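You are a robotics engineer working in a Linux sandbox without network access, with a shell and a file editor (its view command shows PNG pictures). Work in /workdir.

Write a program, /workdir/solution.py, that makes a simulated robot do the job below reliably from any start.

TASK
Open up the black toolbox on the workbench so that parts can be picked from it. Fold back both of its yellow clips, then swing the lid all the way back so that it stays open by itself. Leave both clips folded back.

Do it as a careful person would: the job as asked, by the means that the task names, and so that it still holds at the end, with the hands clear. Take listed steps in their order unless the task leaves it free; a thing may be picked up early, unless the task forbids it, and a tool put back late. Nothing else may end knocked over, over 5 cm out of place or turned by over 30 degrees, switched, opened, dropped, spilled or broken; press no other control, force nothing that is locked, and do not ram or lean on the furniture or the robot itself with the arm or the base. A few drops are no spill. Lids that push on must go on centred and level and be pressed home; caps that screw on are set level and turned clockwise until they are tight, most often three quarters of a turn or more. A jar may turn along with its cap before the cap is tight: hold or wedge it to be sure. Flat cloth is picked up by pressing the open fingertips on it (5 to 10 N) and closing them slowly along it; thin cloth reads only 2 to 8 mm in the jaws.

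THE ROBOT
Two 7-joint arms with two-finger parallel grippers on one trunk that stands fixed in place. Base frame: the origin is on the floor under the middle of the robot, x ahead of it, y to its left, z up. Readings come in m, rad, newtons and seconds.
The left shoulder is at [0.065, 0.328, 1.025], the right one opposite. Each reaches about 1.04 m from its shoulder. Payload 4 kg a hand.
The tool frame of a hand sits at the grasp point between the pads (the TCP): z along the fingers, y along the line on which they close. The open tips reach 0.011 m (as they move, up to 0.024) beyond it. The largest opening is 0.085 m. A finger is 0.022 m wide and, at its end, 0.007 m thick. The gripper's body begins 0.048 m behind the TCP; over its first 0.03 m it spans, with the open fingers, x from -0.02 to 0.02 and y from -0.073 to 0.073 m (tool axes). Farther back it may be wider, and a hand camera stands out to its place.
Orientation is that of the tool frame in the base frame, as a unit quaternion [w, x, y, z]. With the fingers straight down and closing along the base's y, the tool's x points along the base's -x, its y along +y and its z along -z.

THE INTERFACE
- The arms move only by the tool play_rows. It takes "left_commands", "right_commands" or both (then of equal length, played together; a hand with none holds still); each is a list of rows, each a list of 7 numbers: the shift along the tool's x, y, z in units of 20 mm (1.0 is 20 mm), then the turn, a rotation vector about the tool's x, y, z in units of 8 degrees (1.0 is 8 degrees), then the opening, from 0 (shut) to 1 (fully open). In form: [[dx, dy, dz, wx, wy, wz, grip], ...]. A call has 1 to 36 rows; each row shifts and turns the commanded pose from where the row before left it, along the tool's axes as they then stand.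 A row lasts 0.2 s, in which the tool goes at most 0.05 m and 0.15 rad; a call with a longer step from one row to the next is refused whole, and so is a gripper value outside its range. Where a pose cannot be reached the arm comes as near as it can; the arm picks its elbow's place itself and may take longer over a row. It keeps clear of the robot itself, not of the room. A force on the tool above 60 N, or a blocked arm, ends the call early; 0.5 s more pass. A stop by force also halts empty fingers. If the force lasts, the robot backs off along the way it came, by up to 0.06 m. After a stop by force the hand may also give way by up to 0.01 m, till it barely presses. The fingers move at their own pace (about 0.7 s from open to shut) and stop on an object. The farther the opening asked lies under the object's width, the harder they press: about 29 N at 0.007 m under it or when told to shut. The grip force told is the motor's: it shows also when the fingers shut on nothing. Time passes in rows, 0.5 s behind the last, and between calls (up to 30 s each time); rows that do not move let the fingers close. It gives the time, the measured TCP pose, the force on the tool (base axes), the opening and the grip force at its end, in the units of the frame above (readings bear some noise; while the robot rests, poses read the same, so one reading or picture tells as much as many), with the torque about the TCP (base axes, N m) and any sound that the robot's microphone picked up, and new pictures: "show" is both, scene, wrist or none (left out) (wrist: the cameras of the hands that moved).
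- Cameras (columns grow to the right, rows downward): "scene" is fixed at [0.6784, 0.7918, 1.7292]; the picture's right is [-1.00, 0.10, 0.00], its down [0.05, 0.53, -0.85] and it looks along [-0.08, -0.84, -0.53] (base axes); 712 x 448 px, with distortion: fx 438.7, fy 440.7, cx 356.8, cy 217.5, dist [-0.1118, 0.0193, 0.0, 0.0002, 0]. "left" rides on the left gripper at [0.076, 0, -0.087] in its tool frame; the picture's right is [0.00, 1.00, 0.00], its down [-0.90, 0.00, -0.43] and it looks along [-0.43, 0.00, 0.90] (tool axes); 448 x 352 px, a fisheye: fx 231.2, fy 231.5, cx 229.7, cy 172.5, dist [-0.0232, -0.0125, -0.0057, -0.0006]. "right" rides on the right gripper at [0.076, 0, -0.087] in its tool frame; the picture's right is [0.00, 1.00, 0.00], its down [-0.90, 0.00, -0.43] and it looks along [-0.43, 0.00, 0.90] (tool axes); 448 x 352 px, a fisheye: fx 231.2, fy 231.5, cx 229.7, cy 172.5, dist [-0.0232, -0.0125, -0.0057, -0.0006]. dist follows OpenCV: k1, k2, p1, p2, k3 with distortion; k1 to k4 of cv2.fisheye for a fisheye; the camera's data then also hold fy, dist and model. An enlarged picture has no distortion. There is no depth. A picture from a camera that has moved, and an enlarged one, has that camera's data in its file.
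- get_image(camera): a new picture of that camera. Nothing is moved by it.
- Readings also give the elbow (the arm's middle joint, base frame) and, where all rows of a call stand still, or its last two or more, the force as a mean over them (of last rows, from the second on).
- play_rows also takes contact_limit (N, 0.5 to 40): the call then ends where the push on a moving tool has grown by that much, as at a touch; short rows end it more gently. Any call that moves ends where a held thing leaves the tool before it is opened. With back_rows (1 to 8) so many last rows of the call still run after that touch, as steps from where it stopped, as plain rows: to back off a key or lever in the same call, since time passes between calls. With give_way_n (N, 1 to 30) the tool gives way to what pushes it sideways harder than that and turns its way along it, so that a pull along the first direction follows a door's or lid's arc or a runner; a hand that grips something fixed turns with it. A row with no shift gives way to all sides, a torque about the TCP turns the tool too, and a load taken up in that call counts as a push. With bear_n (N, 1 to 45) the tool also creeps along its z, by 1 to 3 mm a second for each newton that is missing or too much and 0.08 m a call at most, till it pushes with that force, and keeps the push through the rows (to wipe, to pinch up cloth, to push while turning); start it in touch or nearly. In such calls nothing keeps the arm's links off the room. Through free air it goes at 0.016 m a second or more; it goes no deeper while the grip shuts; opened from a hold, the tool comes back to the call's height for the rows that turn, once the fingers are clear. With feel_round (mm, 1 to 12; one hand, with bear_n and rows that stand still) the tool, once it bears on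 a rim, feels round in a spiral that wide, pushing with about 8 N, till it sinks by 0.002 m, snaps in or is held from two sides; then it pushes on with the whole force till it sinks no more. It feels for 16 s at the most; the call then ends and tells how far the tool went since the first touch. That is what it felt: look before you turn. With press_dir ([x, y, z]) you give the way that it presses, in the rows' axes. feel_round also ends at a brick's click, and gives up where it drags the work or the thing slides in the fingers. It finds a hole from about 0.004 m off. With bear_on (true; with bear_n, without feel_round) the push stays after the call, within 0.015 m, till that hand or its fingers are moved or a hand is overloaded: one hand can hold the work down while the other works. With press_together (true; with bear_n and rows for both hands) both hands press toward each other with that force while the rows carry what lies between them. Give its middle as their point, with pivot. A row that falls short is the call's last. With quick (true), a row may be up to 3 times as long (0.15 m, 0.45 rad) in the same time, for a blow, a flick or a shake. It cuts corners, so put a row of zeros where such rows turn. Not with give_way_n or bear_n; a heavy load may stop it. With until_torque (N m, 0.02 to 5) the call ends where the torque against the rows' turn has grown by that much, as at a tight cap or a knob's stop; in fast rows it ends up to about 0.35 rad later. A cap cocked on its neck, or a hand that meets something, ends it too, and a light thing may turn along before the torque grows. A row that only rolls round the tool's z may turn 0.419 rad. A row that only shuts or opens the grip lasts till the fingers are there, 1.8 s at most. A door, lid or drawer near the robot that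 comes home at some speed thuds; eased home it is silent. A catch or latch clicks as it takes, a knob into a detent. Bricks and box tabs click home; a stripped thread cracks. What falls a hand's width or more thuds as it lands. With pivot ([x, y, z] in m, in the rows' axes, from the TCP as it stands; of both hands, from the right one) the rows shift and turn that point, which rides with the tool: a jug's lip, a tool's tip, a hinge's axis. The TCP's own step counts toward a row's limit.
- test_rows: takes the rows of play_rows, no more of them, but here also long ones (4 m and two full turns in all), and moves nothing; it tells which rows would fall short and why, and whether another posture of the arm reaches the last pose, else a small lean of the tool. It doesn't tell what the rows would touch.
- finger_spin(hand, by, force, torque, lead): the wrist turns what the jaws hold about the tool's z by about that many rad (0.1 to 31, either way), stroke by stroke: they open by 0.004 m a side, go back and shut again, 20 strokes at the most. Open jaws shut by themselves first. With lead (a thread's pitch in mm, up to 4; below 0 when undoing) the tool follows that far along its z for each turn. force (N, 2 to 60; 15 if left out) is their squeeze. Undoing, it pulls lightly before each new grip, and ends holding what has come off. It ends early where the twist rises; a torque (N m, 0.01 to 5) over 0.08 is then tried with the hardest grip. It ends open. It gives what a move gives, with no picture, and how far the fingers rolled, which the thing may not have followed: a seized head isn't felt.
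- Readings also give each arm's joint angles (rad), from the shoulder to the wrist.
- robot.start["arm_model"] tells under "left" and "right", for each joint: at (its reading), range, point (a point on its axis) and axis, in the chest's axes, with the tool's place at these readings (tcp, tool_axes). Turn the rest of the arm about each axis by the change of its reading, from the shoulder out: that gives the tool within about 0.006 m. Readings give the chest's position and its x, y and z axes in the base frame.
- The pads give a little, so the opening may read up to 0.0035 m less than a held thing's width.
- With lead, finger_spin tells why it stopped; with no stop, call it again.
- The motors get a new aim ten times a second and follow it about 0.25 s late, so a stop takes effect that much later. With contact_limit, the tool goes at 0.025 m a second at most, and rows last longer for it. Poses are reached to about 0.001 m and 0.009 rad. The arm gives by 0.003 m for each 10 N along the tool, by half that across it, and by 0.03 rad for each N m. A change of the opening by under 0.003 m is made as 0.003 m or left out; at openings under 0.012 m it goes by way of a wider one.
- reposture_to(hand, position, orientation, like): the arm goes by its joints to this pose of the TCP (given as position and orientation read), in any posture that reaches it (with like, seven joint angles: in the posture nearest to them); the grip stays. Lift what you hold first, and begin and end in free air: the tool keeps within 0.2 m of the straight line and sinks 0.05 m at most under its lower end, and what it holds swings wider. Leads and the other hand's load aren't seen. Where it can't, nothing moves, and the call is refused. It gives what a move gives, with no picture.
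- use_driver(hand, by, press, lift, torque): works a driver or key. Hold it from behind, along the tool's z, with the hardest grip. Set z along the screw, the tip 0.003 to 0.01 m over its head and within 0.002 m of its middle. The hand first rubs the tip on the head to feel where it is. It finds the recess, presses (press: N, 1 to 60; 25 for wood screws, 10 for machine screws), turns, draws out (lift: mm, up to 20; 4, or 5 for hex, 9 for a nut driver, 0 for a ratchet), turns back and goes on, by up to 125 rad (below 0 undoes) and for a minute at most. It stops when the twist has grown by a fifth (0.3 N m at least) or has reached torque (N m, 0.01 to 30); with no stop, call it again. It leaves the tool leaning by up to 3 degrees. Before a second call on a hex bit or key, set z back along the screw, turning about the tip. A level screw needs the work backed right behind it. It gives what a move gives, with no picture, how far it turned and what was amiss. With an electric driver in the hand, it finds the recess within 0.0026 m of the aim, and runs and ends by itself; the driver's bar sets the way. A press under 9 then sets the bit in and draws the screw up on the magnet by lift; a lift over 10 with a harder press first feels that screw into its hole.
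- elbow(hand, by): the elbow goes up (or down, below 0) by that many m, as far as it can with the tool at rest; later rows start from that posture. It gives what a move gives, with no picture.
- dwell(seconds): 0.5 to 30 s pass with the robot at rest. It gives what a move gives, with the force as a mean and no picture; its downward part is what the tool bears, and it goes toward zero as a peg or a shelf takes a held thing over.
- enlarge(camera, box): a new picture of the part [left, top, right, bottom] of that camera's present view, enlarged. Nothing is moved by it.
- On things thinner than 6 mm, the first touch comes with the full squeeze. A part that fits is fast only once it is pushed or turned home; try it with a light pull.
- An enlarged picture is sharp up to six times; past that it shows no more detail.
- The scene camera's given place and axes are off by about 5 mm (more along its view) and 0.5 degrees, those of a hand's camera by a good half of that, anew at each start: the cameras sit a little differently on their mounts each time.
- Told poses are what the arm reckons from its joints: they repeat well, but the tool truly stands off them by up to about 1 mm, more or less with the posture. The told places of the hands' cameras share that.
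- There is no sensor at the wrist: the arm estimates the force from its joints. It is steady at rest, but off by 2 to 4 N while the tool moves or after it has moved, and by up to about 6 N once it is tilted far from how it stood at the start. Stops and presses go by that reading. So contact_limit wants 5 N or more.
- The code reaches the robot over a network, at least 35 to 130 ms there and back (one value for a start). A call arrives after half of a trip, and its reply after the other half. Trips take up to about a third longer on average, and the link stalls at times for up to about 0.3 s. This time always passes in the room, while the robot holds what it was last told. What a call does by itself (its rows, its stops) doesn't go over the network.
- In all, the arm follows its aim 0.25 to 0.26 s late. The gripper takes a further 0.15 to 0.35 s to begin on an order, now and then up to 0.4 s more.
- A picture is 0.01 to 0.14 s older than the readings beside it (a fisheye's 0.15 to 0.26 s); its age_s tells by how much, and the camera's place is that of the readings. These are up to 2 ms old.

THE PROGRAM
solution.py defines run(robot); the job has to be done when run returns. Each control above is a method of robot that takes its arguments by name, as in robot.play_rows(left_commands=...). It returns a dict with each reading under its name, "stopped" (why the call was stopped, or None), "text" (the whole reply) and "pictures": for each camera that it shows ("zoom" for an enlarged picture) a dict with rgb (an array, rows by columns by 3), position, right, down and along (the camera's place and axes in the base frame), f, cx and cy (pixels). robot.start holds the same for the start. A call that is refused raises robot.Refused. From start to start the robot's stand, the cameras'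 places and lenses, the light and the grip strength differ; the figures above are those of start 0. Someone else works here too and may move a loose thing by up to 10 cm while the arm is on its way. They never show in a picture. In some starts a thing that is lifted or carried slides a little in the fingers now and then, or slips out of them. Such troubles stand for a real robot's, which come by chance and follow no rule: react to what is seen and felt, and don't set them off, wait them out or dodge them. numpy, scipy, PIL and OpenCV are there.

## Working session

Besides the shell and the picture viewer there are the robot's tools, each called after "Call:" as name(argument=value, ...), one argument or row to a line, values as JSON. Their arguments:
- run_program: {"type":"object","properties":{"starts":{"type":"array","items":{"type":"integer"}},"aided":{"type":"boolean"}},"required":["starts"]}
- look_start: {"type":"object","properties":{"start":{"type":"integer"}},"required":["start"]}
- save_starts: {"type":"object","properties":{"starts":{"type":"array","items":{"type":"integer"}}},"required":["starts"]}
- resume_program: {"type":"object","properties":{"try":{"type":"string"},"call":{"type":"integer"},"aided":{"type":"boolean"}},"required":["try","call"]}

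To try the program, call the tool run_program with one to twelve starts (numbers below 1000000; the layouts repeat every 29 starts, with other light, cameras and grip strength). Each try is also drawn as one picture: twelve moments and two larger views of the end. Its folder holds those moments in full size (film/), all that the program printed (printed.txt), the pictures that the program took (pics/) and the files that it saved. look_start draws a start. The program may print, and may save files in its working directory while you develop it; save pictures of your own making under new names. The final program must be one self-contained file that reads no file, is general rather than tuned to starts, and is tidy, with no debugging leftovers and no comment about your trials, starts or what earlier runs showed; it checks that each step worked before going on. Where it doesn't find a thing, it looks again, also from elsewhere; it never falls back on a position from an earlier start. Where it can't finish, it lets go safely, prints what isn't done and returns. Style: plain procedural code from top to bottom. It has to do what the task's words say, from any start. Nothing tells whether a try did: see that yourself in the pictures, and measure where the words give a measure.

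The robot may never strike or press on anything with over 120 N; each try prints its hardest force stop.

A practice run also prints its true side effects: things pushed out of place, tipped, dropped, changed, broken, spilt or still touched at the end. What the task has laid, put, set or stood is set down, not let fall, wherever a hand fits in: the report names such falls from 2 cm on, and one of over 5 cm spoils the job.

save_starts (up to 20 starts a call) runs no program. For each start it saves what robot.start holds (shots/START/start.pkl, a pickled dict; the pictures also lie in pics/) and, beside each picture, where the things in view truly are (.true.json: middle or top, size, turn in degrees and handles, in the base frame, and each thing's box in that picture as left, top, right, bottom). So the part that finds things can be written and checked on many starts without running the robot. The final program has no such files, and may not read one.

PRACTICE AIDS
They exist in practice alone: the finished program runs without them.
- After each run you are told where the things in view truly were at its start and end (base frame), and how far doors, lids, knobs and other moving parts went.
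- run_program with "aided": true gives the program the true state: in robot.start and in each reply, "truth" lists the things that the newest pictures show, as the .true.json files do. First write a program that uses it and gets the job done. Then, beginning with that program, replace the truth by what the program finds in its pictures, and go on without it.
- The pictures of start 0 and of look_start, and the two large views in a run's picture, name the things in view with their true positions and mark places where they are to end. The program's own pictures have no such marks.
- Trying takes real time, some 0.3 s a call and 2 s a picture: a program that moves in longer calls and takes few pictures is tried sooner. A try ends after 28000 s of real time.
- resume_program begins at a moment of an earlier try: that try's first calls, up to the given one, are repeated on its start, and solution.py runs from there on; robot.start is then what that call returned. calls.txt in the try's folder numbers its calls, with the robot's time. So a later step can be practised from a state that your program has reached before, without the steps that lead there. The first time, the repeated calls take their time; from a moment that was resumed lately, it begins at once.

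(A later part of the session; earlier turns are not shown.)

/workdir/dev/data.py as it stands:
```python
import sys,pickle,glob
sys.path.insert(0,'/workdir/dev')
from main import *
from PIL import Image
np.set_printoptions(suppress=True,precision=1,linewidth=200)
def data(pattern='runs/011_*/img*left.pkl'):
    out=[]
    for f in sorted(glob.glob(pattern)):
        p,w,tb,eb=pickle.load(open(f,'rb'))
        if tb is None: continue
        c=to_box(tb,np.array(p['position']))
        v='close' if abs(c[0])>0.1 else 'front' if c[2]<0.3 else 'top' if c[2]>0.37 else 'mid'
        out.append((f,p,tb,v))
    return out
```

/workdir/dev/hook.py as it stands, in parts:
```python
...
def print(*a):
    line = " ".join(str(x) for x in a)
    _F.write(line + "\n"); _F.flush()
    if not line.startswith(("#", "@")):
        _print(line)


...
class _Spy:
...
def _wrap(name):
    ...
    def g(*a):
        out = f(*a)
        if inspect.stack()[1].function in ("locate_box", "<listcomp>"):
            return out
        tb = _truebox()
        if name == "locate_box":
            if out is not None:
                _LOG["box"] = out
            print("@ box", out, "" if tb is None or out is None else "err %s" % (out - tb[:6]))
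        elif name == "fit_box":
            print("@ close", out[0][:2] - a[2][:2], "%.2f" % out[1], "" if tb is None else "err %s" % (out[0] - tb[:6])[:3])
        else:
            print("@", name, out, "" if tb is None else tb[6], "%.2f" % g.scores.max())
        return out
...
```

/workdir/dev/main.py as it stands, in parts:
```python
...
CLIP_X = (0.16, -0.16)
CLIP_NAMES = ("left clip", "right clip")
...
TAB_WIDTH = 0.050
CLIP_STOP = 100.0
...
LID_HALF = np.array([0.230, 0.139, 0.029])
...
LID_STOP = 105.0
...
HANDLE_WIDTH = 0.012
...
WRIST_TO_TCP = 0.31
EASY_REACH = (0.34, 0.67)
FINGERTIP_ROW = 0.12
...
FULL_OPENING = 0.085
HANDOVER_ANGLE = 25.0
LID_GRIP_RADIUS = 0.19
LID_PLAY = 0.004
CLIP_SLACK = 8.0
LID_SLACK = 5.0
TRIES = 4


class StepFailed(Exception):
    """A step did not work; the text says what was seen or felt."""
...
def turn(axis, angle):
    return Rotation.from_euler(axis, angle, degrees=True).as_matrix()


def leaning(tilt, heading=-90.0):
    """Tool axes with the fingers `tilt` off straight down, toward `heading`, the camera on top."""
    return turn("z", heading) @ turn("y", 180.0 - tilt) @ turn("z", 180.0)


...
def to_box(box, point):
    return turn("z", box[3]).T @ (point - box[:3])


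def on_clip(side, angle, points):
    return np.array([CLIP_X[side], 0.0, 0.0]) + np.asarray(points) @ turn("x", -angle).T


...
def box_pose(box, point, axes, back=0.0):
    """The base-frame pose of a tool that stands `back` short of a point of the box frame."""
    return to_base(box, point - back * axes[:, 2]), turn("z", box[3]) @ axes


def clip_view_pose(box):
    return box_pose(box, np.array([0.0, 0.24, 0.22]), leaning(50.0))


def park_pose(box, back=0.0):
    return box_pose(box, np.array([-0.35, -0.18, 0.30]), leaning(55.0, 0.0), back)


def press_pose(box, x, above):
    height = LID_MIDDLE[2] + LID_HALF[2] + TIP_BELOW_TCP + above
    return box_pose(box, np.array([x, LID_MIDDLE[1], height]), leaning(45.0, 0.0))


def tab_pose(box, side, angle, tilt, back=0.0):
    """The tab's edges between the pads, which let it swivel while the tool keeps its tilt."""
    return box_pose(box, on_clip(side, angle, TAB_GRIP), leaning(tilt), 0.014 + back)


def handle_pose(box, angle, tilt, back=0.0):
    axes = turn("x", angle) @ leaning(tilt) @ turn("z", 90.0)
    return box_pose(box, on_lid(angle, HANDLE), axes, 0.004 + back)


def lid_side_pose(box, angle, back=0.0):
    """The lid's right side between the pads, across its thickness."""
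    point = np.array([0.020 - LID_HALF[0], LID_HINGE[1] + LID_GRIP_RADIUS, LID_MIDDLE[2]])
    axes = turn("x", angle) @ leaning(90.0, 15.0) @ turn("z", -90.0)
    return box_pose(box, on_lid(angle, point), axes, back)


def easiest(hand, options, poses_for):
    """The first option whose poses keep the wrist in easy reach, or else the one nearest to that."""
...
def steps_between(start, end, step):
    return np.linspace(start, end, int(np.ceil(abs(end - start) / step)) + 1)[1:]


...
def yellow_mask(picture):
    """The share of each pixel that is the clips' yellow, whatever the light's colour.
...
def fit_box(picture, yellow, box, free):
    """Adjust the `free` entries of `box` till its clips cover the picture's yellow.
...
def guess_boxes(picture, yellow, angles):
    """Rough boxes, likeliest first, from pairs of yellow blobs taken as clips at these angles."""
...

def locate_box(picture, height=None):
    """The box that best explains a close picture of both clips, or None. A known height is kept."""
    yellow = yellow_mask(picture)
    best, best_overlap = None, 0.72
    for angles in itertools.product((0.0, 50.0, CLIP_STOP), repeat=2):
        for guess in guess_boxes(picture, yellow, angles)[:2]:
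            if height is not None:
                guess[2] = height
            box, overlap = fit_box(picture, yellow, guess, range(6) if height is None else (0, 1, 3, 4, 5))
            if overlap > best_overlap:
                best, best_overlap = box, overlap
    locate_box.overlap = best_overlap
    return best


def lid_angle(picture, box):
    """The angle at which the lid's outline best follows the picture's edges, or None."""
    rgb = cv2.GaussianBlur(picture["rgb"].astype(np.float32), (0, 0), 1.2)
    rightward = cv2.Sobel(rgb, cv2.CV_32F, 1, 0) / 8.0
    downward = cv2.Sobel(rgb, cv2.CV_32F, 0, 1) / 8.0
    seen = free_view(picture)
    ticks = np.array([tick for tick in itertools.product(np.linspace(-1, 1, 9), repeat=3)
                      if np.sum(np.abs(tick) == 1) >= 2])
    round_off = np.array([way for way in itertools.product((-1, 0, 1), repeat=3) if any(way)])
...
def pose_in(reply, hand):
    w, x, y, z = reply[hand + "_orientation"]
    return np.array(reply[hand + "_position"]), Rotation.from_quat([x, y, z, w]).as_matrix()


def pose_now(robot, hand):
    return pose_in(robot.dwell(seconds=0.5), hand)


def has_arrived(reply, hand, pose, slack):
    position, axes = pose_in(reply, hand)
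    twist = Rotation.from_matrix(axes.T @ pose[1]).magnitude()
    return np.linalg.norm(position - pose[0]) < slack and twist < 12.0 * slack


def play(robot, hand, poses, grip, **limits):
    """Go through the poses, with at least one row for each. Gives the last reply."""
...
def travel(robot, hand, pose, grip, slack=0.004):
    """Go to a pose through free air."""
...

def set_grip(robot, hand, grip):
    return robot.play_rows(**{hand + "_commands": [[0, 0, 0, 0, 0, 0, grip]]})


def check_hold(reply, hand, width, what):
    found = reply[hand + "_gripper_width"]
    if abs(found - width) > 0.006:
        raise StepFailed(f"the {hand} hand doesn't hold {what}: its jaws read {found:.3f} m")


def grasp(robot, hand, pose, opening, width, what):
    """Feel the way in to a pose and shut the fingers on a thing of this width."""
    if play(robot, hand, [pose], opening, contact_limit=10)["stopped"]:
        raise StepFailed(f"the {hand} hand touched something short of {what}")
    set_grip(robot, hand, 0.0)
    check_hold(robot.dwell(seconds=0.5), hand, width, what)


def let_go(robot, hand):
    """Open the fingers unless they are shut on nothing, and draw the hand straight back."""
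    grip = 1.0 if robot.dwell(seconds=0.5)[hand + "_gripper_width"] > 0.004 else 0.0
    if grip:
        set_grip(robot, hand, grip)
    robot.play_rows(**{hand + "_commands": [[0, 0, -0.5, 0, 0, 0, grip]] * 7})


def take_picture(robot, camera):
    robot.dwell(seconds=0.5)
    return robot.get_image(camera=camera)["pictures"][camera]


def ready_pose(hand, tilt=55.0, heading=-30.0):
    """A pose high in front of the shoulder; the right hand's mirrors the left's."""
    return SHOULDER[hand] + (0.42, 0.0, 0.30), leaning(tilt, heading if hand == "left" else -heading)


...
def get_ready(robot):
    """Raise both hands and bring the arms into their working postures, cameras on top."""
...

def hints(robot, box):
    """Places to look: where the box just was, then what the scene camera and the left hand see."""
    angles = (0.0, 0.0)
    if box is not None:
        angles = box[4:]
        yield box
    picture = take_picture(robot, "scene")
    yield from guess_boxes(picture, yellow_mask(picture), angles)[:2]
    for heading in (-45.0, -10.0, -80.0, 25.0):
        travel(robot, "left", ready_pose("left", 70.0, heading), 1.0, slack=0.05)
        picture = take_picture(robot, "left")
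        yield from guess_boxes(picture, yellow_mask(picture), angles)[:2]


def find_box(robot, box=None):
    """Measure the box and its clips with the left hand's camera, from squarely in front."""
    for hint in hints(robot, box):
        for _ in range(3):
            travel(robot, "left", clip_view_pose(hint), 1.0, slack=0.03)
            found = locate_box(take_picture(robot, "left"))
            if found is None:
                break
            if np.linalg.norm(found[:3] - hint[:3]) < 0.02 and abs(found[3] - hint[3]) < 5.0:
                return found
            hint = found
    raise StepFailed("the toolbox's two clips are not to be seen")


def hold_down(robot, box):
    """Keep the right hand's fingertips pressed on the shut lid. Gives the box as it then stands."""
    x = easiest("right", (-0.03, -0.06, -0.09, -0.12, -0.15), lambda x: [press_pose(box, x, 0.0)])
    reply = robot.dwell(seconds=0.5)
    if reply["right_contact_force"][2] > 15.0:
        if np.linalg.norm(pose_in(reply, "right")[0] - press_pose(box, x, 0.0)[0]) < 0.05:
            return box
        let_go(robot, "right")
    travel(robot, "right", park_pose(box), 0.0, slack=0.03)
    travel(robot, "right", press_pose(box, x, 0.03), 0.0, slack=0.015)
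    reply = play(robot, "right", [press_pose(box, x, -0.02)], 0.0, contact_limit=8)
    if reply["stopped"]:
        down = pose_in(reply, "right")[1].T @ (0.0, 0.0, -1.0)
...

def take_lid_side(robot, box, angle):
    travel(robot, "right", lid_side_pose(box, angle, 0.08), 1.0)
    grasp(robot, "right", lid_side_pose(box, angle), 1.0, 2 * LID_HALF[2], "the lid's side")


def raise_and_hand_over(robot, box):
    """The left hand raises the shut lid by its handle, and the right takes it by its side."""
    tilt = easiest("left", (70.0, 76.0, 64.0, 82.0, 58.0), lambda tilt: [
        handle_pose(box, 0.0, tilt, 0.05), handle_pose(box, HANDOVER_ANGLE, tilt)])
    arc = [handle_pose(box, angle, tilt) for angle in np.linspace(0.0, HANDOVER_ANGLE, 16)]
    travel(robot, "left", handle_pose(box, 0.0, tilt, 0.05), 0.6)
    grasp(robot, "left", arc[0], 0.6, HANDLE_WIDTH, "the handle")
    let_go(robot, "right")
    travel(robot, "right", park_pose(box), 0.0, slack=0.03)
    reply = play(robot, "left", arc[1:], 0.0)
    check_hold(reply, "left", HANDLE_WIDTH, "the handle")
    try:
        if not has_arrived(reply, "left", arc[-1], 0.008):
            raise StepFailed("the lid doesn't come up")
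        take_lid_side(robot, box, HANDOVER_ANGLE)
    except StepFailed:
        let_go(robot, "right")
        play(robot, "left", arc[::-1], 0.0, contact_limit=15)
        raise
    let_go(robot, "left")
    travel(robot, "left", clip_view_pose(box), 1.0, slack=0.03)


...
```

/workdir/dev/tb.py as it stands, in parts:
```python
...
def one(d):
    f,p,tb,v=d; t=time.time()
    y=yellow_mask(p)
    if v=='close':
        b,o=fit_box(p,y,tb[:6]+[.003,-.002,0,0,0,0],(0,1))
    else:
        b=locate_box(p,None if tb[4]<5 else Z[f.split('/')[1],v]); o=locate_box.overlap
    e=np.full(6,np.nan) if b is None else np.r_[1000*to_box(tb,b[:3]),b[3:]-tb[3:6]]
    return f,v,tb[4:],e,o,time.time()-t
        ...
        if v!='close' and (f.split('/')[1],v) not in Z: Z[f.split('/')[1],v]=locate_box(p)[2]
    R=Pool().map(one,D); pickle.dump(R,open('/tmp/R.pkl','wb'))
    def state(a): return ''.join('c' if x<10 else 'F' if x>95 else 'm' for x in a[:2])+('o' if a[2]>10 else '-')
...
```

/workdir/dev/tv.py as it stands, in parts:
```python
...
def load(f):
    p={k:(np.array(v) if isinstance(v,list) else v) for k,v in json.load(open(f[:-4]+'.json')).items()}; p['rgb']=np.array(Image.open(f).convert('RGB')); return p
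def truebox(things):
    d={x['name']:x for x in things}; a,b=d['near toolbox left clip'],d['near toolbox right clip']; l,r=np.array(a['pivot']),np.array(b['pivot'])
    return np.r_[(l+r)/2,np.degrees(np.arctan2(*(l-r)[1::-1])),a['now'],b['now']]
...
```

```bash
cd /workdir && python3 -c "
import pickle
d=pickle.load(open('shots/0/start.pkl','rb'));print(d['arm_model']['right']['range'])"; for s in 1 2 3 4; do echo start $s; grep -E "take_lid_side>travel|swing_back r|take_lid_side>grasp>set|raise_and_hand_over l|open_lid>travel r" runs/011_start$s/log.txt | tail -9 | sed -e 's/open_lid>//; s/raise_and_hand_over/rho/; s/take_lid_side/tls/' | cut -c1-150; done; grep -il "thud\|sound\|click" runs/011*/log.txt; grep -ih "thud\|sound\|click" runs/011*/log.txt | sed 's/.*\] //' | sort | uniq -c
```

```text
[[-3.05433, 3.05433], [-2.19911, 2.19911], [-3.05433, 3.05433], [0.03491, 2.53073], [-3.05433, 3.05433], [-2.04204, 2.04204], [-3.05433, 3.05433]]
start 1
# 164 234s tls>travel r 14 [-0.287 -0.142  0.15 ] F [-3. -3. -3.] w 0.0852 q [-1.4  1.5 -1.6  2.2 -0.4  0.3  3.1] [100.  100.   24.8] 
# 167 240s tls>grasp>set_grip r 1 [-0.21  -0.123  0.157] F [-4. -0. -3.] w 0.0583 q [-1.2  1.6 -1.7  2.2 -0.3  0.   3. ] [100.  100.   25.1] 
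# 176 259s swing_back>swing_back r 18 [-0.21  -0.207  0.229] F [-1. -1. -4.] w 0.0668 q [-1.2  1.5 -1.8  2.  -0.6  0.1  2.6] [100. 100.  57.] 
# 181 268s travel r 11 [-0.349 -0.18   0.3  ] F [-3. -3. -2.] w 0.0852 q [-2.   0.3 -1.8  1.6 -0.6  1.2  1.3] [100. 100.  -0.] 
# 213 316s rho l 15 [ 0.    -0.013  0.212] F [0. 3. 0.] w 0.0115 q [ 0.2  0.4 -0.2  1.2 -0.1  1.   1.9] [100.  100.   24.5] 
# 215 320s tls>travel r 15 [-0.287 -0.142  0.151] F [-3. -4. -2.] w 0.0852 q [-1.4  1.6 -1.7  2.2 -0.1  0.2  2.7] [100.  100.   24.6] 
# 218 327s tls>grasp>set_grip r 1 [-0.211 -0.123  0.157] F [-5. -0. -5.] w 0.0583 q [-1.2  1.6 -1.7  2.2 -0.   0.   2.6] [100.  100.   25.1] 
# 227 348s swing_back>swing_back r 30 [-0.212 -0.324  0.243] F [-2. -5. -2.] w 0.0665 q [-1.2  1.5 -1.8  1.8 -0.5  0.2  2. ] [100.  100.   94.1] 
# 232 356s travel r 9 [-0.349 -0.181  0.299] F [-2. -2. -3.] w 0.0852 q [-2.   0.4 -1.8  1.6 -0.5  1.1  1.2] [100. 100. 105.] 
start 2
# 213 332s rho l 15 [-0.    -0.013  0.211] F [-5.  2. -3.] w 0.0115 q [ 2.8 -0.4  2.3  1.3  0.1  0.9  1.9] [100.  100.   24.7] 
# 215 336s tls>travel r 14 [-0.287 -0.142  0.15 ] F [-2.  3.  0.] w 0.0852 q [ 1.8 -1.6  1.4  2.2  0.5  0.1  2.2] [100.  100.   24.8] 
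# 218 343s tls>grasp>set_grip r 1 [-0.21  -0.123  0.158] F [-4.  4. -1.] w 0.0583 q [ 2.  -1.5  1.5  2.2  0.5 -0.1  2.1] [100. 100.  25.] 
# 227 363s swing_back>swing_back r 26 [-0.209 -0.287  0.244] F [-2.  4. -0.] w 0.0665 q [ 2.  -1.6  1.3  1.8  0.   0.1  1.6] [100.  100.   81.1] 
# 232 371s travel r 9 [-0.35  -0.18   0.299] F [-0.  1. -0.] w 0.0852 q [ 1.3 -0.4  1.2  1.7 -0.3  0.9  1. ] [100.  100.   81.1] 
# 250 390s tls>travel r 9 [-0.287 -0.287  0.222] F [-0.  2. -0.] w 0.0852 q [ 1.9 -1.6  1.3  1.9 -0.1  0.2  1.7] [100.  100.   81.1] 
# 253 397s tls>grasp>set_grip r 1 [-0.21  -0.284  0.243] F [-1.  3.  0.] w 0.0583 q [ 2.  -1.6  1.3  1.8 -0.1  0.1  1.7] [100.  100.   81.5] 
# 257 405s swing_back>swing_back r 16 [-0.209 -0.365  0.226] F [0. 5. 0.] w 0.0665 q [ 2.1 -1.6  1.3  1.7 -0.2  0.1  1.5] [100. 100. 105.] 
# 262 413s travel r 10 [-0.35 -0.18  0.3 ] F [-0.  2. -1.] w 0.0852 q [ 1.3 -0.4  1.2  1.7 -0.3  1.   1. ] [100. 100. 105.] 
start 3
# 213 311s rho l 15 [ 0.    -0.012  0.211] F [-1.  1.  0.] w 0.0115 q [-0.3  0.7 -1.2  1.2  0.6  0.8  1.6] [100.  100.   24.7] 
# 215 316s tls>travel r 14 [-0.288 -0.142  0.151] F [-5. -2.  3.] w 0.0847 q [-1.3  1.6 -1.7  2.   0.   0.3  2.6] [100.  100.   24.8] 
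# 218 323s tls>grasp>set_grip r 1 [-0.211 -0.124  0.157] F [-5.  0.  2.] w 0.0583 q [-1.1  1.6 -1.7  2.   0.   0.1  2.6] [100.  100.   25.1] 
# 227 344s swing_back>swing_back r 26 [-0.211 -0.283  0.247] F [-5. -2.  3.] w 0.0665 q [-1.   1.5 -1.8  1.6 -0.4  0.2  2. ] [100.  100.   80.5] 
# 232 352s travel r 9 [-0.351 -0.179  0.3  ] F [-3. -2.  2.] w 0.0852 q [-1.6  0.4 -1.5  1.5 -0.4  1.1  1.1] [100.  100.   80.5] 
# 250 370s tls>travel r 9 [-0.287 -0.286  0.224] F [-4. -1.  3.] w 0.0852 q [-1.2  1.5 -1.7  1.7 -0.4  0.3  2.1] [100.  100.   80.5] 
# 253 376s tls>grasp>set_grip r 1 [-0.21  -0.282  0.244] F [-3.  1.  4.] w 0.0588 q [-1.   1.5 -1.7  1.6 -0.4  0.3  2.1] [100.  100.   81.2] 
# 257 383s swing_back>swing_back r 16 [-0.209 -0.364  0.225] F [-4.  1.  4.] w 0.0665 q [-1.   1.5 -1.6  1.5 -0.7  0.3  1.8] [100. 100. 105.] 
# 262 392s travel r 10 [-0.349 -0.18   0.3  ] F [-2. -2.  2.] w 0.0852 q [-1.5  0.4 -1.4  1.5 -0.4  1.1  1.1] [100. 100. 105.] 
start 4
# 213 321s rho l 15 [ 0.    -0.013  0.211] F [-2.  4.  1.] w 0.0115 q [-0.2  0.9 -1.4  0.9  0.9  1.1  1.6] [100.  100.   24.7] 
# 215 326s tls>travel r 15 [-0.287 -0.142  0.15 ] F [ 0.  5. -1.] w 0.0851 q [-1.1  1.6 -1.7  1.8 -0.   0.4  2.7] [100.  100.   24.8] 
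# 218 332s tls>grasp>set_grip r 1 [-0.21  -0.124  0.158] F [1. 6. 1.] w 0.0585 q [-0.9  1.6 -1.7  1.7  0.   0.3  2.7] [100.  100.   24.9] 
# 227 352s swing_back>swing_back r 26 [-0.211 -0.292  0.243] F [2. 6. 1.] w 0.0662 q [-0.9  1.5 -1.7  1.3 -0.5  0.4  2.1] [100.  100.   82.5] 
# 232 360s travel r 9 [-0.349 -0.18   0.3  ] F [1. 2. 3.] w 0.0851 q [-1.1  0.4 -1.1  1.3 -0.4  1.1  1.1] [100.  100.   82.5] 
# 250 378s tls>travel r 9 [-0.287 -0.292  0.223] F [0. 5. 0.] w 0.0851 q [-1.1  1.5 -1.6  1.5 -0.5  0.5  2.1] [100.  100.   82.5] 
# 253 385s tls>grasp>set_grip r 1 [-0.21  -0.289  0.243] F [-0.  3. -0.] w 0.0585 q [-0.9  1.5 -1.6  1.4 -0.5  0.4  2.1] [100. 100.  83.] 
# 257 392s swing_back>swing_back r 16 [-0.209 -0.365  0.226] F [0. 9. 3.] w 0.0662 q [-0.9  1.4 -1.5  1.2 -0.7  0.5  1.8] [100. 100. 105.] 
# 262 401s travel r 10 [-0.35 -0.18  0.3 ] F [2. 4. 1.] w 0.0851 q [-1.2  0.5 -1.1  1.3 -0.4  1.1  1.1] [100. 100. 105.] 
runs/011_start1/log.txt
runs/011_start2/log.txt
runs/011_start3/log.txt
runs/011_start4/log.txt
runs/011_start6/log.txt
runs/011_start7/log.txt
runs/011_start8/log.txt
runs/011_start9/log.txt
      8 heard: thud
```

```bash
cd /workdir && python3 - <<'E'
s=open('/workdir/dev/main.py').read()
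a=s.index('def locate_box('); b=s.index('def lid_angle(')
s=s[:a]+'''def locate_box(picture, least_overlap=0.72):
    """The box that best explains the yellow in a picture of both clips, or None."""
    yellow = yellow_mask(picture)
    fits = [fit_box(picture, yellow, guess, range(6))
            for angles in itertools.product((0.0, 50.0, CLIP_STOP), repeat=2)
            for guess in guess_boxes(picture, yellow, angles)[:2]]
    box, overlap = max(fits, key=lambda fit: fit[1], default=(None, 0.0))
    locate_box.overlap = overlap
    return box if overlap > least_overlap else None


'''+s[b:]
open('/workdir/dev/main.py','w').write(s)
t=open('/workdir/dev/tb.py').read()
t=t.replace("locate_box(p,None if tb[4]<5 else Z[f.split('/')[1],v])","locate_box(p,0)")
t=t[:t.index('    Z={}')]+t[t.index('    R=Pool()'):]
open('/workdir/dev/tb.py','w').write(t)
E
cat > dev/ts.py <<'E'
import sys; sys.path.insert(0,'/workdir/dev')
from tv import *
np.set_printoptions(precision=0)
for s in map(int,sys.argv[1:]):
    d=pickle.load(open(f'/workdir/shots/{s}/start.pkl','rb')); p=d['pictures']['scene']
    tb=truebox(json.load(open(f'/workdir/shots/{s}/pics/000_scene.true.json'))['things'])
    t=time.time(); b=locate_box(p,0)
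    print(s,None if b is None else np.r_[1000*(b-tb)[:3],(b-tb)[3:]],'%.2f %.1fs'%(locate_box.overlap,time.time()-t),end=' | ' if s%3<2 else '\n')
E
python3 dev/ts.py $(seq 0 39)
```

```text
0 [-1.  4.  6.  0.  2.  2.] 0.88 2.3s | 1 [ -9.  -0. -10.  -0.   0.   0.] 0.80 1.4s | 2 [  7.  10. -13.  -0.   0.   0.] 0.79 1.0s
3 [ -6. -14.   1.  -0.   0.   0.] 0.78 1.1s | 4 [-9.  1. -8. -1.  2.  0.] 0.79 1.2s | 5 [ 2.  6. -5. -1.  4.  0.] 0.77 1.0s
6 [ 12.  -2. -12.  -0.   1.   0.] 0.80 1.1s | 7 [  1.  -1. -13.  -0.   1.   1.] 0.88 1.1s | 8 [-7. -7. 10.  0.  0.  0.] 0.81 1.3s
9 [-2.  2. -4. -0.  0.  1.] 0.89 1.1s | 10 [-2.  2.  4. -0.  2.  0.] 0.80 1.0s | 11 [-8. 11.  8. -1.  0.  0.] 0.80 1.0s
12 [ -2. -14.  -1.  -0.   4.   2.] 0.73 1.0s | 13 [-8. -5.  4. -0.  1.  1.] 0.88 1.2s | 14 [-13.   3. -10.   0.   0.   0.] 0.81 1.2s
15 [-23.   5. -18.  -0.   0.   0.] 0.79 1.2s | 16 [-7. -3. -8. -0.  1.  0.] 0.84 1.0s | 17 [-5. -9. -6. -0.  2.  0.] 0.78 1.2s
18 [ 3.  1. -3.  0.  0.  0.] 0.79 1.4s | 19 [ 1. -5. -8. -1.  3.  0.] 0.76 1.1s | 20 [12.  1.  6. -0.  2.  0.] 0.78 1.2s
21 [  3.  -9. -10.   0.   1.   0.] 0.80 1.3s | 22 [-10.  15.  13.   2.   0.   0.] 0.68 1.4s | 23 [ 3. -5. -1. -1.  3.  1.] 0.76 1.1s
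24 [  5. -10.  -0.  -0.   2.   2.] 0.91 1.3s | 25 [13. -7. -7. -0.  1.  0.] 0.80 1.2s | 26 [  5.  -8. -17.  -0.   0.   0.] 0.76 1.2s
27 [ 1.  3. -1. -1.  3.  0.] 0.80 1.2s | 28 [-3.  4.  2. -0.  0.  0.] 0.80 1.3s | 29 [ -7.  13. -10.  -1.   0.   0.] 0.79 1.1s
30 [ 15.  -5. -11.  -1.   1.   0.] 0.75 1.1s | 31 [-17.   2. -16.  -0.   0.   0.] 0.79 1.3s | 32 [ 4.  2. -3. -0.  0.  0.] 0.86 2.1s
33 [-1. 13. 14. -1.  0.  0.] 0.78 1.3s | 34 [-15.  -4.  -5.   0.   0.   0.] 0.81 1.4s | 35 [  3.   3. -14.  -1.   2.   0.] 0.80 1.2s
36 [-14.  -3.  -8.  -1.   0.   0.] 0.78 1.2s | 37 [-6.  5. -8.  0.  1.  1.] 0.89 1.2s | 38 [-11.  16.  -8.   0.   0.   0.] 0.78 1.4s
39 [-6.  3. -8.  0.  0.  0.] 0.85 1.7s | 
```

```bash
cd /workdir && python3 - <<'E'
s=open('/workdir/dev/main.py').read()
def rep(a,b):
    global s
    assert s.count(a)==1,a
    s=s.replace(a,b)
rep('''    return box_pose(box, np.array([0.0, 0.24, 0.22]), leaning(50.0))
''','''    """Low in front of the box, where the clips' angles show best; higher if the arm needs room."""
    poses = [box_pose(box, np.array([0.06, out, up]), leaning(tilt, -98.0))
             for out, up, tilt in ((0.28, 0.15, 60.0), (0.26, 0.19, 55.0), (0.24, 0.22, 50.0))]
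    return easiest("left", poses, lambda pose: [pose])
''')
rep("leaning(45.0, 0.0))","leaning(45.0, -15.0))")
rep('''CLIP_SLACK = 8.0
LID_SLACK = 5.0
TRIES = 4
''','''CLIP_SEEN_FOLDED = 80.0
LID_SEEN_OPEN = 100.0
HOLDING_FORCE = 40.0
TRIES = 5
''')
a=s.index('def hints(')
s=s[:a]+'''def hints(robot, box):
    """Places to look: where the box just was, then what the scene camera and the left hand see."""
    yield box
    yield locate_box(take_picture(robot, "scene"), 0.5)
    for heading in (-45.0, -10.0, -80.0, 25.0):
        travel(robot, "left", ready_pose("left", 70.0, heading), 1.0, slack=0.05)
        yield locate_box(take_picture(robot, "left"), 0.5)


def find_box(robot, box=None):
    """Measure the box and its clips with the left hand's camera, from in front."""
    for hint in hints(robot, box):
        for _ in range(3):
            if hint is None:
                break
            travel(robot, "left", clip_view_pose(hint), 1.0, slack=0.03)
            found = locate_box(take_picture(robot, "left"), 0.72)
            if found is not None and same_place(found, hint):
                return found
            hint = found
    raise StepFailed("the toolbox's two clips are not to be seen")


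def hold_down(robot, box, wanted_x):
    """Keep the right hand's fingertips pressed on the shut lid, as near to `wanted_x` as they reach."""
    x = easiest("right", np.linspace(wanted_x, -0.15, 9), lambda x: [press_pose(box, x, 0.0)])
    travel(robot, "right", press_pose(box, x, 0.03), 0.0, slack=0.015)
    if not same_place(find_box(robot, box), box):
        raise StepFailed("the toolbox has been moved")
    reply = play(robot, "right", [press_pose(box, x, -0.02)], 0.0, contact_limit=8)
    if reply["stopped"]:
        down = pose_in(reply, "right")[1].T @ (0.0, 0.0, -1.0)
        reply = robot.play_rows(right_commands=[[0] * 7] * 12, bear_n=HOLDING_FORCE, bear_on=True,
                                press_dir=down.tolist())
    if reply["right_contact_force"][2] < HOLDING_FORCE / 2:
        raise StepFailed("the right hand doesn't bear on the lid")


def turn_clip(robot, box, side):
    """Take a clip by its tab, pull it off the lid and fold it down till its stop is felt."""
    start, what = box[4 + side], "the tab of the " + CLIP_NAMES[side]
    tilt = easiest("left", (42.0, 37.0, 48.0, 32.0, 54.0, 60.0), lambda tilt: [
        tab_pose(box, side, start, tilt), tab_pose(box, side, CLIP_STOP, tilt, 0.07)])
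    travel(robot, "left", tab_pose(box, side, start, tilt, 0.08), 1.0)
    picture = take_picture(robot, "left")
    seen, overlap = fit_box(picture, yellow_mask(picture), box, (0, 1))
    if overlap < 0.6 or not same_place(seen, box):
        raise StepFailed(f"the {CLIP_NAMES[side]} is not where it was")
    grasp(robot, "left", tab_pose(seen, side, start, tilt), 1.0, TAB_WIDTH, what)
    near_stop = max(start + 1.0, CLIP_STOP - 12.0)
    pull = [tab_pose(seen, side, angle, tilt) for angle in steps_between(start, near_stop, 3.0)]
    reply = play(robot, "left", pull, 0.0)
    check_hold(reply, "left", TAB_WIDTH, what)
    if reply["stopped"]:
        raise StepFailed(f"the {CLIP_NAMES[side]} doesn't come: {reply['stopped']}")
    home = [tab_pose(seen, side, angle, tilt) for angle in steps_between(near_stop, CLIP_STOP + 12.0, 3.0)]
    check_hold(play(robot, "left", home, 0.0, contact_limit=12), "left", TAB_WIDTH, what)


def fold_clip(robot, box, side):
    """Fold one clip back, and see that it is. Gives the box as it then stands."""
    for _ in range(TRIES):
        try:
            hold_down(robot, box, 0.6 * CLIP_X[side])
            turn_clip(robot, box, side)
            turned = True
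        except StepFailed as trouble:
            print("Looking again, since", trouble)
            turned = False
        let_go(robot, "left")
        let_go(robot, "right")
        box = find_box(robot, box)
        if turned and box[4 + side] > CLIP_SEEN_FOLDED:
            return box
    raise StepFailed(f"the {CLIP_NAMES[side]} stands at {box[4 + side]:.0f} degrees")


def take_lid_side(robot, box, angle):
    travel(robot, "right", lid_side_pose(box, angle, 0.08), 1.0)
    grasp(robot, "right", lid_side_pose(box, angle), 1.0, 2 * LID_HALF[2], "the lid's side")


def raise_and_hand_over(robot, box):
    """The left hand raises the shut lid by its handle, and the right takes it by its side."""
    tilt = easiest("left", (70.0, 76.0, 64.0, 82.0, 58.0), lambda tilt: [
        handle_pose(box, 0.0, tilt, 0.05), handle_pose(box, HANDOVER_ANGLE, tilt)])
    arc = [handle_pose(box, angle, tilt) for angle in np.linspace(0.0, HANDOVER_ANGLE, 16)]
    hold_down(robot, box, -0.09)
    travel(robot, "left", handle_pose(box, 0.0, tilt, 0.05), 0.6)
    grasp(robot, "left", arc[0], 0.6, HANDLE_WIDTH, "the handle")
    let_go(robot, "right")
    travel(robot, "right", park_pose(box), 1.0, slack=0.03)
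    reply = play(robot, "left", arc[1:], 0.0)
    check_hold(reply, "left", HANDLE_WIDTH, "the handle")
    try:
        if not has_arrived(reply, "left", arc[-1], 0.008):
            raise StepFailed("the lid doesn't come up")
        take_lid_side(robot, box, HANDOVER_ANGLE)
    except StepFailed:
        let_go(robot, "right")
        retrace(robot, "left", arc, 0.0)
        raise
    let_go(robot, "left")
    travel(robot, "left", clip_view_pose(box), 1.0, slack=0.03)


def swing_back(robot, box, start):
    """The right hand swings the lid to its stop, loose between the pads so as not to drag the box."""
    opening = (2 * LID_HALF[2] + 2 * LID_PLAY) / FULL_OPENING
    near_stop = max(start + 1.0, LID_STOP - 9.0)
    end = LID_STOP + np.degrees(LID_PLAY / LID_GRIP_RADIUS)
    swing = [lid_side_pose(box, angle) for angle in steps_between(start, near_stop, 3.2)]
    set_grip(robot, "right", opening)
    if not has_arrived(play(robot, "right", swing, opening), "right", swing[-1], 0.01):
        retrace(robot, "right", [lid_side_pose(box, angle) for angle in np.arange(12.0, near_stop, 3.0)], opening)
        raise StepFailed("the lid doesn't swing back")
    play(robot, "right", [lid_side_pose(box, angle) for angle in steps_between(near_stop, end, 1.0)], opening)


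def see_lid(robot, box):
    """Measure the lid's angle from its side, with the right hand's camera."""
    for back in (0.0, 0.05, 0.10):
        travel(robot, "right", park_pose(box, back), 1.0, slack=0.03)
        angle = lid_angle(take_picture(robot, "right"), box)
        if angle is not None:
            return angle
    raise StepFailed("the lid is not to be made out")


def open_lid(robot, box):
    """Swing the lid back, and see that it stays there by itself. Gives the box as it then stands."""
    angle = 0.0
    for _ in range(TRIES):
        try:
            if angle < HANDOVER_ANGLE:
                raise_and_hand_over(robot, box)
                angle = HANDOVER_ANGLE
            else:
                take_lid_side(robot, box, angle)
            swing_back(robot, box, angle)
        except StepFailed as trouble:
            print("Looking again, since", trouble)
            let_go(robot, "left")
        let_go(robot, "right")
        box = find_box(robot, box)
        angle = see_lid(robot, box)
        if angle > LID_SEEN_OPEN:
            return box
    raise StepFailed(f"the lid stands at {angle:.0f} degrees")


def run(robot):
    to_do = ["fold back the left clip", "fold back the right clip", "swing the lid back"]
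    try:
        get_ready(robot)
        box = find_box(robot)
        for side in (0, 1):
            box = fold_clip(robot, box, side)
            to_do.pop(0)
        box = open_lid(robot, box)
        to_do = ["fold back the " + CLIP_NAMES[side] for side in (0, 1) if box[4 + side] <= CLIP_SEEN_FOLDED]
    except (StepFailed, robot.Refused) as trouble:
        print("Giving up, since", trouble)
        let_go(robot, "left")
        let_go(robot, "right")
    print("Not done: " + ", ".join(to_do) if to_do else "Both clips are folded back and the lid stands open.")
'''
rep('''def set_grip(''','''def retrace(robot, hand, arc, grip):
    """Go back along an arc to its start, from wherever on it the hand stands."""
    here = pose_now(robot, hand)[0]
    reached = np.argmin([np.linalg.norm(position - here) for position, _ in arc])
    play(robot, hand, arc[reached::-1], grip)


def set_grip(''')
rep('''def on_clip(''','''def same_place(box, other):
    return np.linalg.norm(box[:2] - other[:2]) < 0.015 and abs(box[3] - other[3]) < 3.0


def on_clip(''')
rep("def locate_box(picture, least_overlap=0.72):","def locate_box(picture, least_overlap):")
rep("EASY_REACH = (0.34, 0.67)","EASY_REACH = (0.32, 0.67)")
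open('/workdir/dev/main.py','w').write(s)
h=open('/workdir/dev/hook.py').read()
h=h.replace('''            print("@ box", out, "" if tb is None or out is None else "err %s" % (out - tb[:6]))''',
'''            print("@ box", out, "%.2f" % g.overlap, "" if tb is None or out is None else "err %s" % np.round(np.r_[1000 * to_box(tb, out[:3]), (out - tb[:6])[3:]], 1))''')
open('/workdir/dev/hook.py','w').write(h)
E
cat dev/main.py dev/hook.py > solution.py; python3 -c "import solution"; rm -f log.txt
```

```text
(no output)
```

Call:
run_program(
  starts=[9,3,6,8,10,11],
  aided=true,
)

```text
start 9: the program ran to its end; ended at 165 s after 109 calls; force stops 0; side effects: toolbox lid was not taken as far as it goes; picture: runs/012_start9/film.png
truly, at the start (base frame, m): near toolbox left clip middle [0.697, 0.165, 0.995], turned to 0.0 degrees (shut 0.0, open 100.0); near toolbox right clip middle [0.471, -0.061, 0.995], turned to 0.0 degrees (shut 0.0, open 100.0); near toolbox lid middle [0.692, -0.056, 1.031], turned to -0.0 degrees (shut 0.0, open 105.0)
truly, at the end (base frame, m): near toolbox left clip middle [0.697, 0.165, 0.995], turned to 0.0 degrees (shut 0.0, open 100.0); near toolbox right clip middle [0.471, -0.061, 0.995], turned to 0.0 degrees (shut 0.0, open 100.0); near toolbox lid middle [0.692, -0.056, 1.031], turned to -0.0 degrees (shut 0.0, open 105.0); near toolbox middle [0.689, -0.052, 0.88], turned -135.0 degrees
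truly, parts that move: near toolbox left clip turns from 0 (shut) to 100 (open) degrees: 0 at the start, 0 to 0 on the way, 0 at the end; near toolbox right clip turns from 0 (shut) to 100 (open) degrees: 0 at the start, 0 to 0 on the way, 0 at the end; near toolbox lid turns from 0 (shut) to 105 (open) degrees: -0 at the start, -0 to -0 on the way, -0 at the end
Looking again, since the right hand doesn't bear on the lid
Looking again, since the right hand doesn't bear on the lid
Looking again, since the right hand doesn't bear on the lid
Looking again, since the right hand doesn't bear on the lid
Looking again, since the right hand doesn't bear on the lid
Giving up, since the left clip stands at 0 degrees
Not done: fold back the left clip, fold back the right clip, swing the lid back

start 3: the program ran to its end; ended at 165 s after 109 calls; force stops 0; side effects: toolbox lid was not taken as far as it goes; picture: runs/012_start3/film.png
truly, at the start (base frame, m): near toolbox left clip middle [0.768, 0.165, 0.995], turned to 0.0 degrees (shut 0.0, open 100.0); near toolbox right clip middle [0.542, -0.061, 0.995], turned to 0.0 degrees (shut 0.0, open 100.0); near toolbox lid middle [0.763, -0.056, 1.031], turned to -0.0 degrees (shut 0.0, open 105.0)
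truly, at the end (base frame, m): near toolbox left clip middle [0.768, 0.165, 0.995], turned to 0.0 degrees (shut 0.0, open 100.0); near toolbox right clip middle [0.542, -0.061, 0.995], turned to 0.0 degrees (shut 0.0, open 100.0); near toolbox lid middle [0.763, -0.056, 1.031], turned to -0.0 degrees (shut 0.0, open 105.0); near toolbox middle [0.759, -0.052, 0.88], turned -135.0 degrees
truly, parts that move: near toolbox left clip turns from 0 (shut) to 100 (open) degrees: 0 at the start, 0 to 0 on the way, 0 at the end; near toolbox right clip turns from 0 (shut) to 100 (open) degrees: 0 at the start, 0 to 0 on the way, 0 at the end; near toolbox lid turns from 0 (shut) to 105 (open) degrees: -0 at the start, -0 to -0 on the way, -0 at the end
Looking again, since the right hand doesn't bear on the lid
Looking again, since the right hand doesn't bear on the lid
Looking again, since the right hand doesn't bear on the lid
Looking again, since the right hand doesn't bear on the lid
Looking again, since the right hand doesn't bear on the lid
Giving up, since the left clip stands at 0 degrees
Not done: fold back the left clip, fold back the right clip, swing the lid back

start 6: the program ran to its end; ended at 172 s after 109 calls; force stops 0; side effects: toolbox lid was not taken as far as it goes; picture: runs/012_start6/film.png
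truly, at the start (base frame, m): near toolbox left clip middle [0.733, 0.201, 0.995], turned to 0.0 degrees (shut 0.0, open 100.0); near toolbox right clip middle [0.506, -0.026, 0.995], turned to 0.0 degrees (shut 0.0, open 100.0); near toolbox lid middle [0.728, -0.021, 1.031], turned to -0.0 degrees (shut 0.0, open 105.0)
truly, at the end (base frame, m): near toolbox left clip middle [0.733, 0.201, 0.995], turned to 0.0 degrees (shut 0.0, open 100.0); near toolbox right clip middle [0.506, -0.025, 0.995], turned to 0.0 degrees (shut 0.0, open 100.0); near toolbox lid middle [0.728, -0.02, 1.031], turned to -0.0 degrees (shut 0.0, open 105.0); near toolbox middle [0.724, -0.017, 0.88], turned -135.0 degrees
truly, parts that move: near toolbox left clip turns from 0 (shut) to 100 (open) degrees: 0 at the start, 0 to 0 on the way, 0 at the end; near toolbox right clip turns from 0 (shut) to 100 (open) degrees: 0 at the start, 0 to 0 on the way, 0 at the end; near toolbox lid turns from 0 (shut) to 105 (open) degrees: -0 at the start, -0 to -0 on the way, -0 at the end
Looking again, since the right hand doesn't bear on the lid
Looking again, since the right hand doesn't bear on the lid
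Looking again, since the right hand doesn't bear on the lid
Looking again, since the right hand doesn't bear on the lid
Looking again, since the right hand doesn't bear on the lid
Giving up, since the left clip stands at 0 degrees
Not done: fold back the left clip, fold back the right clip, swing the lid back

start 8: the program ran to its end; ended at 171 s after 109 calls; force stops 0; side effects: toolbox lid was not taken as far as it goes; picture: runs/012_start8/film.png
truly, at the start (base frame, m): near toolbox left clip middle [0.839, 0.165, 0.995], turned to 0.0 degrees (shut 0.0, open 100.0); near toolbox right clip middle [0.612, -0.061, 0.995], turned to 0.0 degrees (shut 0.0, open 100.0); near toolbox lid middle [0.834, -0.056, 1.031], turned to -0.0 degrees (shut 0.0, open 105.0)
truly, at the end (base frame, m): near toolbox left clip middle [0.839, 0.165, 0.995], turned to 0.0 degrees (shut 0.0, open 100.0); near toolbox right clip middle [0.613, -0.061, 0.995], turned to 0.0 degrees (shut 0.0, open 100.0); near toolbox lid middle [0.834, -0.056, 1.031], turned to -0.0 degrees (shut 0.0, open 105.0); near toolbox middle [0.83, -0.052, 0.88], turned -135.0 degrees
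truly, parts that move: near toolbox left clip turns from 0 (shut) to 100 (open) degrees: 0 at the start, 0 to 0 on the way, 0 at the end; near toolbox right clip turns from 0 (shut) to 100 (open) degrees: 0 at the start, 0 to 0 on the way, 0 at the end; near toolbox lid turns from 0 (shut) to 105 (open) degrees: -0 at the start, -0 to -0 on the way, -0 at the end
Looking again, since the right hand doesn't bear on the lid
Looking again, since the right hand doesn't bear on the lid
Looking again, since the right hand doesn't bear on the lid
Looking again, since the right hand doesn't bear on the lid
Looking again, since the right hand doesn't bear on the lid
Giving up, since the left clip stands at 1 degrees
Not done: fold back the left clip, fold back the right clip, swing the lid back

start 10: the program ran to its end; ended at 167 s after 109 calls; force stops 0; side effects: toolbox lid was not taken as far as it goes; picture: runs/012_start10/film.png
truly, at the start (base frame, m): near toolbox left clip middle [0.733, 0.201, 0.995], turned to 0.0 degrees (shut 0.0, open 100.0); near toolbox right clip middle [0.506, -0.026, 0.995], turned to 0.0 degrees (shut 0.0, open 100.0); near toolbox lid middle [0.728, -0.021, 1.031], turned to -0.0 degrees (shut 0.0, open 105.0)
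truly, at the end (base frame, m): near toolbox left clip middle [0.733, 0.201, 0.995], turned to 0.0 degrees (shut 0.0, open 100.0); near toolbox right clip middle [0.507, -0.025, 0.995], turned to 0.0 degrees (shut 0.0, open 100.0); near toolbox lid middle [0.728, -0.02, 1.031], turned to -0.0 degrees (shut 0.0, open 105.0); near toolbox middle [0.724, -0.017, 0.88], turned -135.0 degrees
truly, parts that move: near toolbox left clip turns from 0 (shut) to 100 (open) degrees: 0 at the start, 0 to 0 on the way, 0 at the end; near toolbox right clip turns from 0 (shut) to 100 (open) degrees: 0 at the start, 0 to 0 on the way, 0 at the end; near toolbox lid turns from 0 (shut) to 105 (open) degrees: -0 at the start, -0 to -0 on the way, -0 at the end
Looking again, since the right hand doesn't bear on the lid
Looking again, since the right hand doesn't bear on the lid
Looking again, since the right hand doesn't bear on the lid
Looking again, since the right hand doesn't bear on the lid
Looking again, since the right hand doesn't bear on the lid
Giving up, since the left clip stands at 0 degrees
Not done: fold back the left clip, fold back the right clip, swing the lid back

start 11: the program ran to its end; ended at 166 s after 109 calls; force stops 0; side effects: toolbox lid was not taken as far as it goes; picture: runs/012_start11/film.png
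truly, at the start (base frame, m): near toolbox left clip middle [0.768, 0.165, 0.995], turned to 0.0 degrees (shut 0.0, open 100.0); near toolbox right clip middle [0.542, -0.061, 0.995], turned to 0.0 degrees (shut 0.0, open 100.0); near toolbox lid middle [0.763, -0.056, 1.031], turned to -0.0 degrees (shut 0.0, open 105.0)
truly, at the end (base frame, m): near toolbox left clip middle [0.768, 0.165, 0.995], turned to 0.0 degrees (shut 0.0, open 100.0); near toolbox right clip middle [0.542, -0.061, 0.995], turned to 0.0 degrees (shut 0.0, open 100.0); near toolbox lid middle [0.763, -0.056, 1.031], turned to -0.0 degrees (shut 0.0, open 105.0); near toolbox middle [0.759, -0.052, 0.88], turned -135.0 degrees
truly, parts that move: near toolbox left clip turns from 0 (shut) to 100 (open) degrees: 0 at the start, 0 to 0 on the way, 0 at the end; near toolbox right clip turns from 0 (shut) to 100 (open) degrees: 0 at the start, 0 to 0 on the way, 0 at the end; near toolbox lid turns from 0 (shut) to 105 (open) degrees: -0 at the start, -0 to -0 on the way, -0 at the end
Looking again, since the right hand doesn't bear on the lid
Looking again, since the right hand doesn't bear on the lid
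Looking again, since the right hand doesn't bear on the lid
Looking again, since the right hand doesn't bear on the lid
Looking again, since the right hand doesn't bear on the lid
Giving up, since the left clip stands at 0 degrees
Not done: fold back the left clip, fold back the right clip, swing the lid back
```

```bash
cd /workdir && sed -n '5,16p' runs/012_start9/log.txt | cut -c1-260; grep -h "@ box" runs/012_start*/log.txt | awk 'NR%12==2' | cut -c1-200; tail -n +1 runs/012_start9/calls.txt | sed -n '18,28p' | cut -c1-300
```

```text
@ box [ 0.5929  0.0452  0.9472 46.5934  0.6738  5.786 ] 0.81 err [ 1.1 -0.2 -2.8  1.5  0.7  5.8]
# 12 33s find_box>travel l 10 [0.059 0.278 0.15 ] F [ 3.  0. -1.] w 0.0853 q [-1.8  0.8 -1.9  2.2 -0.   0.5  1. ] [ 0.  0. -0.] 
@ box [ 0.5931  0.0458  0.9423 44.8934  0.5311  0.    ] 0.94 err [ 1.7  0.1 -7.7 -0.2  0.5  0. ]
# 16 40s hold_down>travel r 20 [ 0.096 -0.141  0.165] F [1. 1. 0.] w 0.0 q [ 0.2  0.7 -0.5  1.   0.4  0.7 -0.2] [ 0.  0. -0.] 
# 18 42s find_box>travel l 1 [0.06 0.28 0.15] F [ 0. -1. -1.] w 0.0853 q [-1.7  0.9 -1.8  2.2 -0.   0.5  1. ] [ 0.  0. -0.] 
@ box [ 0.5931  0.0457  0.9426 45.1649  0.3341  0.2116] 0.94 err [ 1.6  0.  -7.4  0.   0.3  0.2]
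# 22 48s fold_clip>hold_down r 3 [ 0.096 -0.142  0.141] F [-0.  1.  3.] w 0.0 q [ 0.2  0.7 -0.5  1.1  0.5  0.6 -0.2] [ 0.  0. -0.] stopped in row 3 (right hand): the force on the tool changed by as much as was asked; the commanded pose now l
# 23 51s fold_clip>hold_down r 12 [ 0.095 -0.142  0.141] F [ 0. -1.  4.] w 0.0 q [ 0.2  0.7 -0.5  1.2  0.5  0.5 -0.2] [ 0.  0. -0.] stops so far: 1 | stopped in row 12 (right hand): the arm was blocked; the commanded pose is now the measured 
Looking again, since the right hand doesn't bear on the lid
# 25 53s fold_clip>let_go>set_grip l 1 [0.062 0.28  0.149] F [ 1. -1. -2.] w 0.0853 q [-1.7  0.9 -1.8  2.2 -0.   0.5  1. ] [ 0.  0. -0.] stops so far: 1
# 26 55s fold_clip>let_go l 7 [0.069 0.341 0.185] F [ 2. -0. -0.] w 0.0853 q [-1.9  0.9 -1.9  2.1 -0.   0.8  1. ] [ 0.  0. -0.] stops so far: 1
# 28 58s fold_clip>let_go r 7 [ 0.046 -0.128  0.186] F [ 1.  0. -2.] w 0.0 q [ 0.1  0.5 -0.5  1.3  0.4  0.6 -0.2] [ 0.  0. -0.] stops so far: 1
@ box [ 0.6268  0.0773  0.945  44.5406  1.6816  0.    ] 0.94 err [-2.  -1.8 -5.  -0.5  1.7  0. ]
@ box [ 0.6584  0.0511  0.9441 45.2988  0.      0.6794] 0.94 err [ 1.8  7.5 -5.9  0.3  0.   0.7]
@ box [ 0.6635  0.0418  0.9455 44.4495  1.4064  0.    ] 0.94 err [-1.2 -2.6 -4.5 -0.6  1.4  0. ]
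@ box [ 0.6258  0.0807  0.9433 44.9004  0.      0.    ] 0.95 err [-0.3  1.4 -6.7 -0.1  0.   0. ]
@ box [ 0.7306  0.048   0.9495 44.4455  1.9502  0.    ] 0.94 err [ 0.8  4.1 -0.5 -0.7  2.   0. ]
@ box [ 0.5931  0.0458  0.9423 44.8934  0.5311  0.    ] 0.94 err [ 1.7  0.1 -7.7 -0.2  0.5  0. ]
18 42.5 s play_rows
19 43.5 s dwell
20 43.6 s get_image
21 45.8 s dwell
22 48.0 s play_rows
23 51.4 s play_rows
24 52.4 s dwell
25 53.2 s play_rows
26 55.2 s play_rows
27 56.2 s dwell
28 58.1 s play_rows
```

```bash
cd /workdir && cat > dev/e6.py <<'E'


def run(robot):
    box = np.array([0.5931, 0.0457, 0.9496, 45.1649, 0, 0])
    for tilt, n, rows, along in ((45, 30, 12, 0), (45, 34, 12, 0), (45, 40, 6, 0), (30, 40, 12, 0), (30, 40, 12, 1), (45, 40, 12, 1)):
        pose = lambda a: box_pose(box, np.array([0.05, -0.142, 0.133 + a]), leaning(tilt, -15.0))
        travel(robot, "right", pose(0.03), 0.0, slack=0.015)
        r = play(robot, "right", [pose(-0.02)], 0.0, contact_limit=8)
        p0 = pose_in(r, "right")[0]
        down = pose_in(r, "right")[1].T @ (0.0, 0.0, -1.0)
        r = robot.play_rows(right_commands=[[0] * 7] * rows, bear_n=n, bear_on=True, **({} if along else {"press_dir": down.tolist()}))
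        print(tilt, n, rows, along, np.round(turn("z", 45).T @ r["right_contact_force"]), np.round(to_box(box, p0), 3), np.round(to_box(box, pose_in(r, "right")[0]), 3),
              " | ".join(l for l in r["text"].split("\n") if not l.startswith(("left_", "right_", "chest", "time_s")))[:420])
        r = robot.dwell(seconds=3)
        print("   later", np.round(turn("z", 45).T @ r["right_contact_force"]))
        let_go(robot, "right")
E
cat dev/main.py dev/e6.py > solution.py
```

```text
(no output)
```

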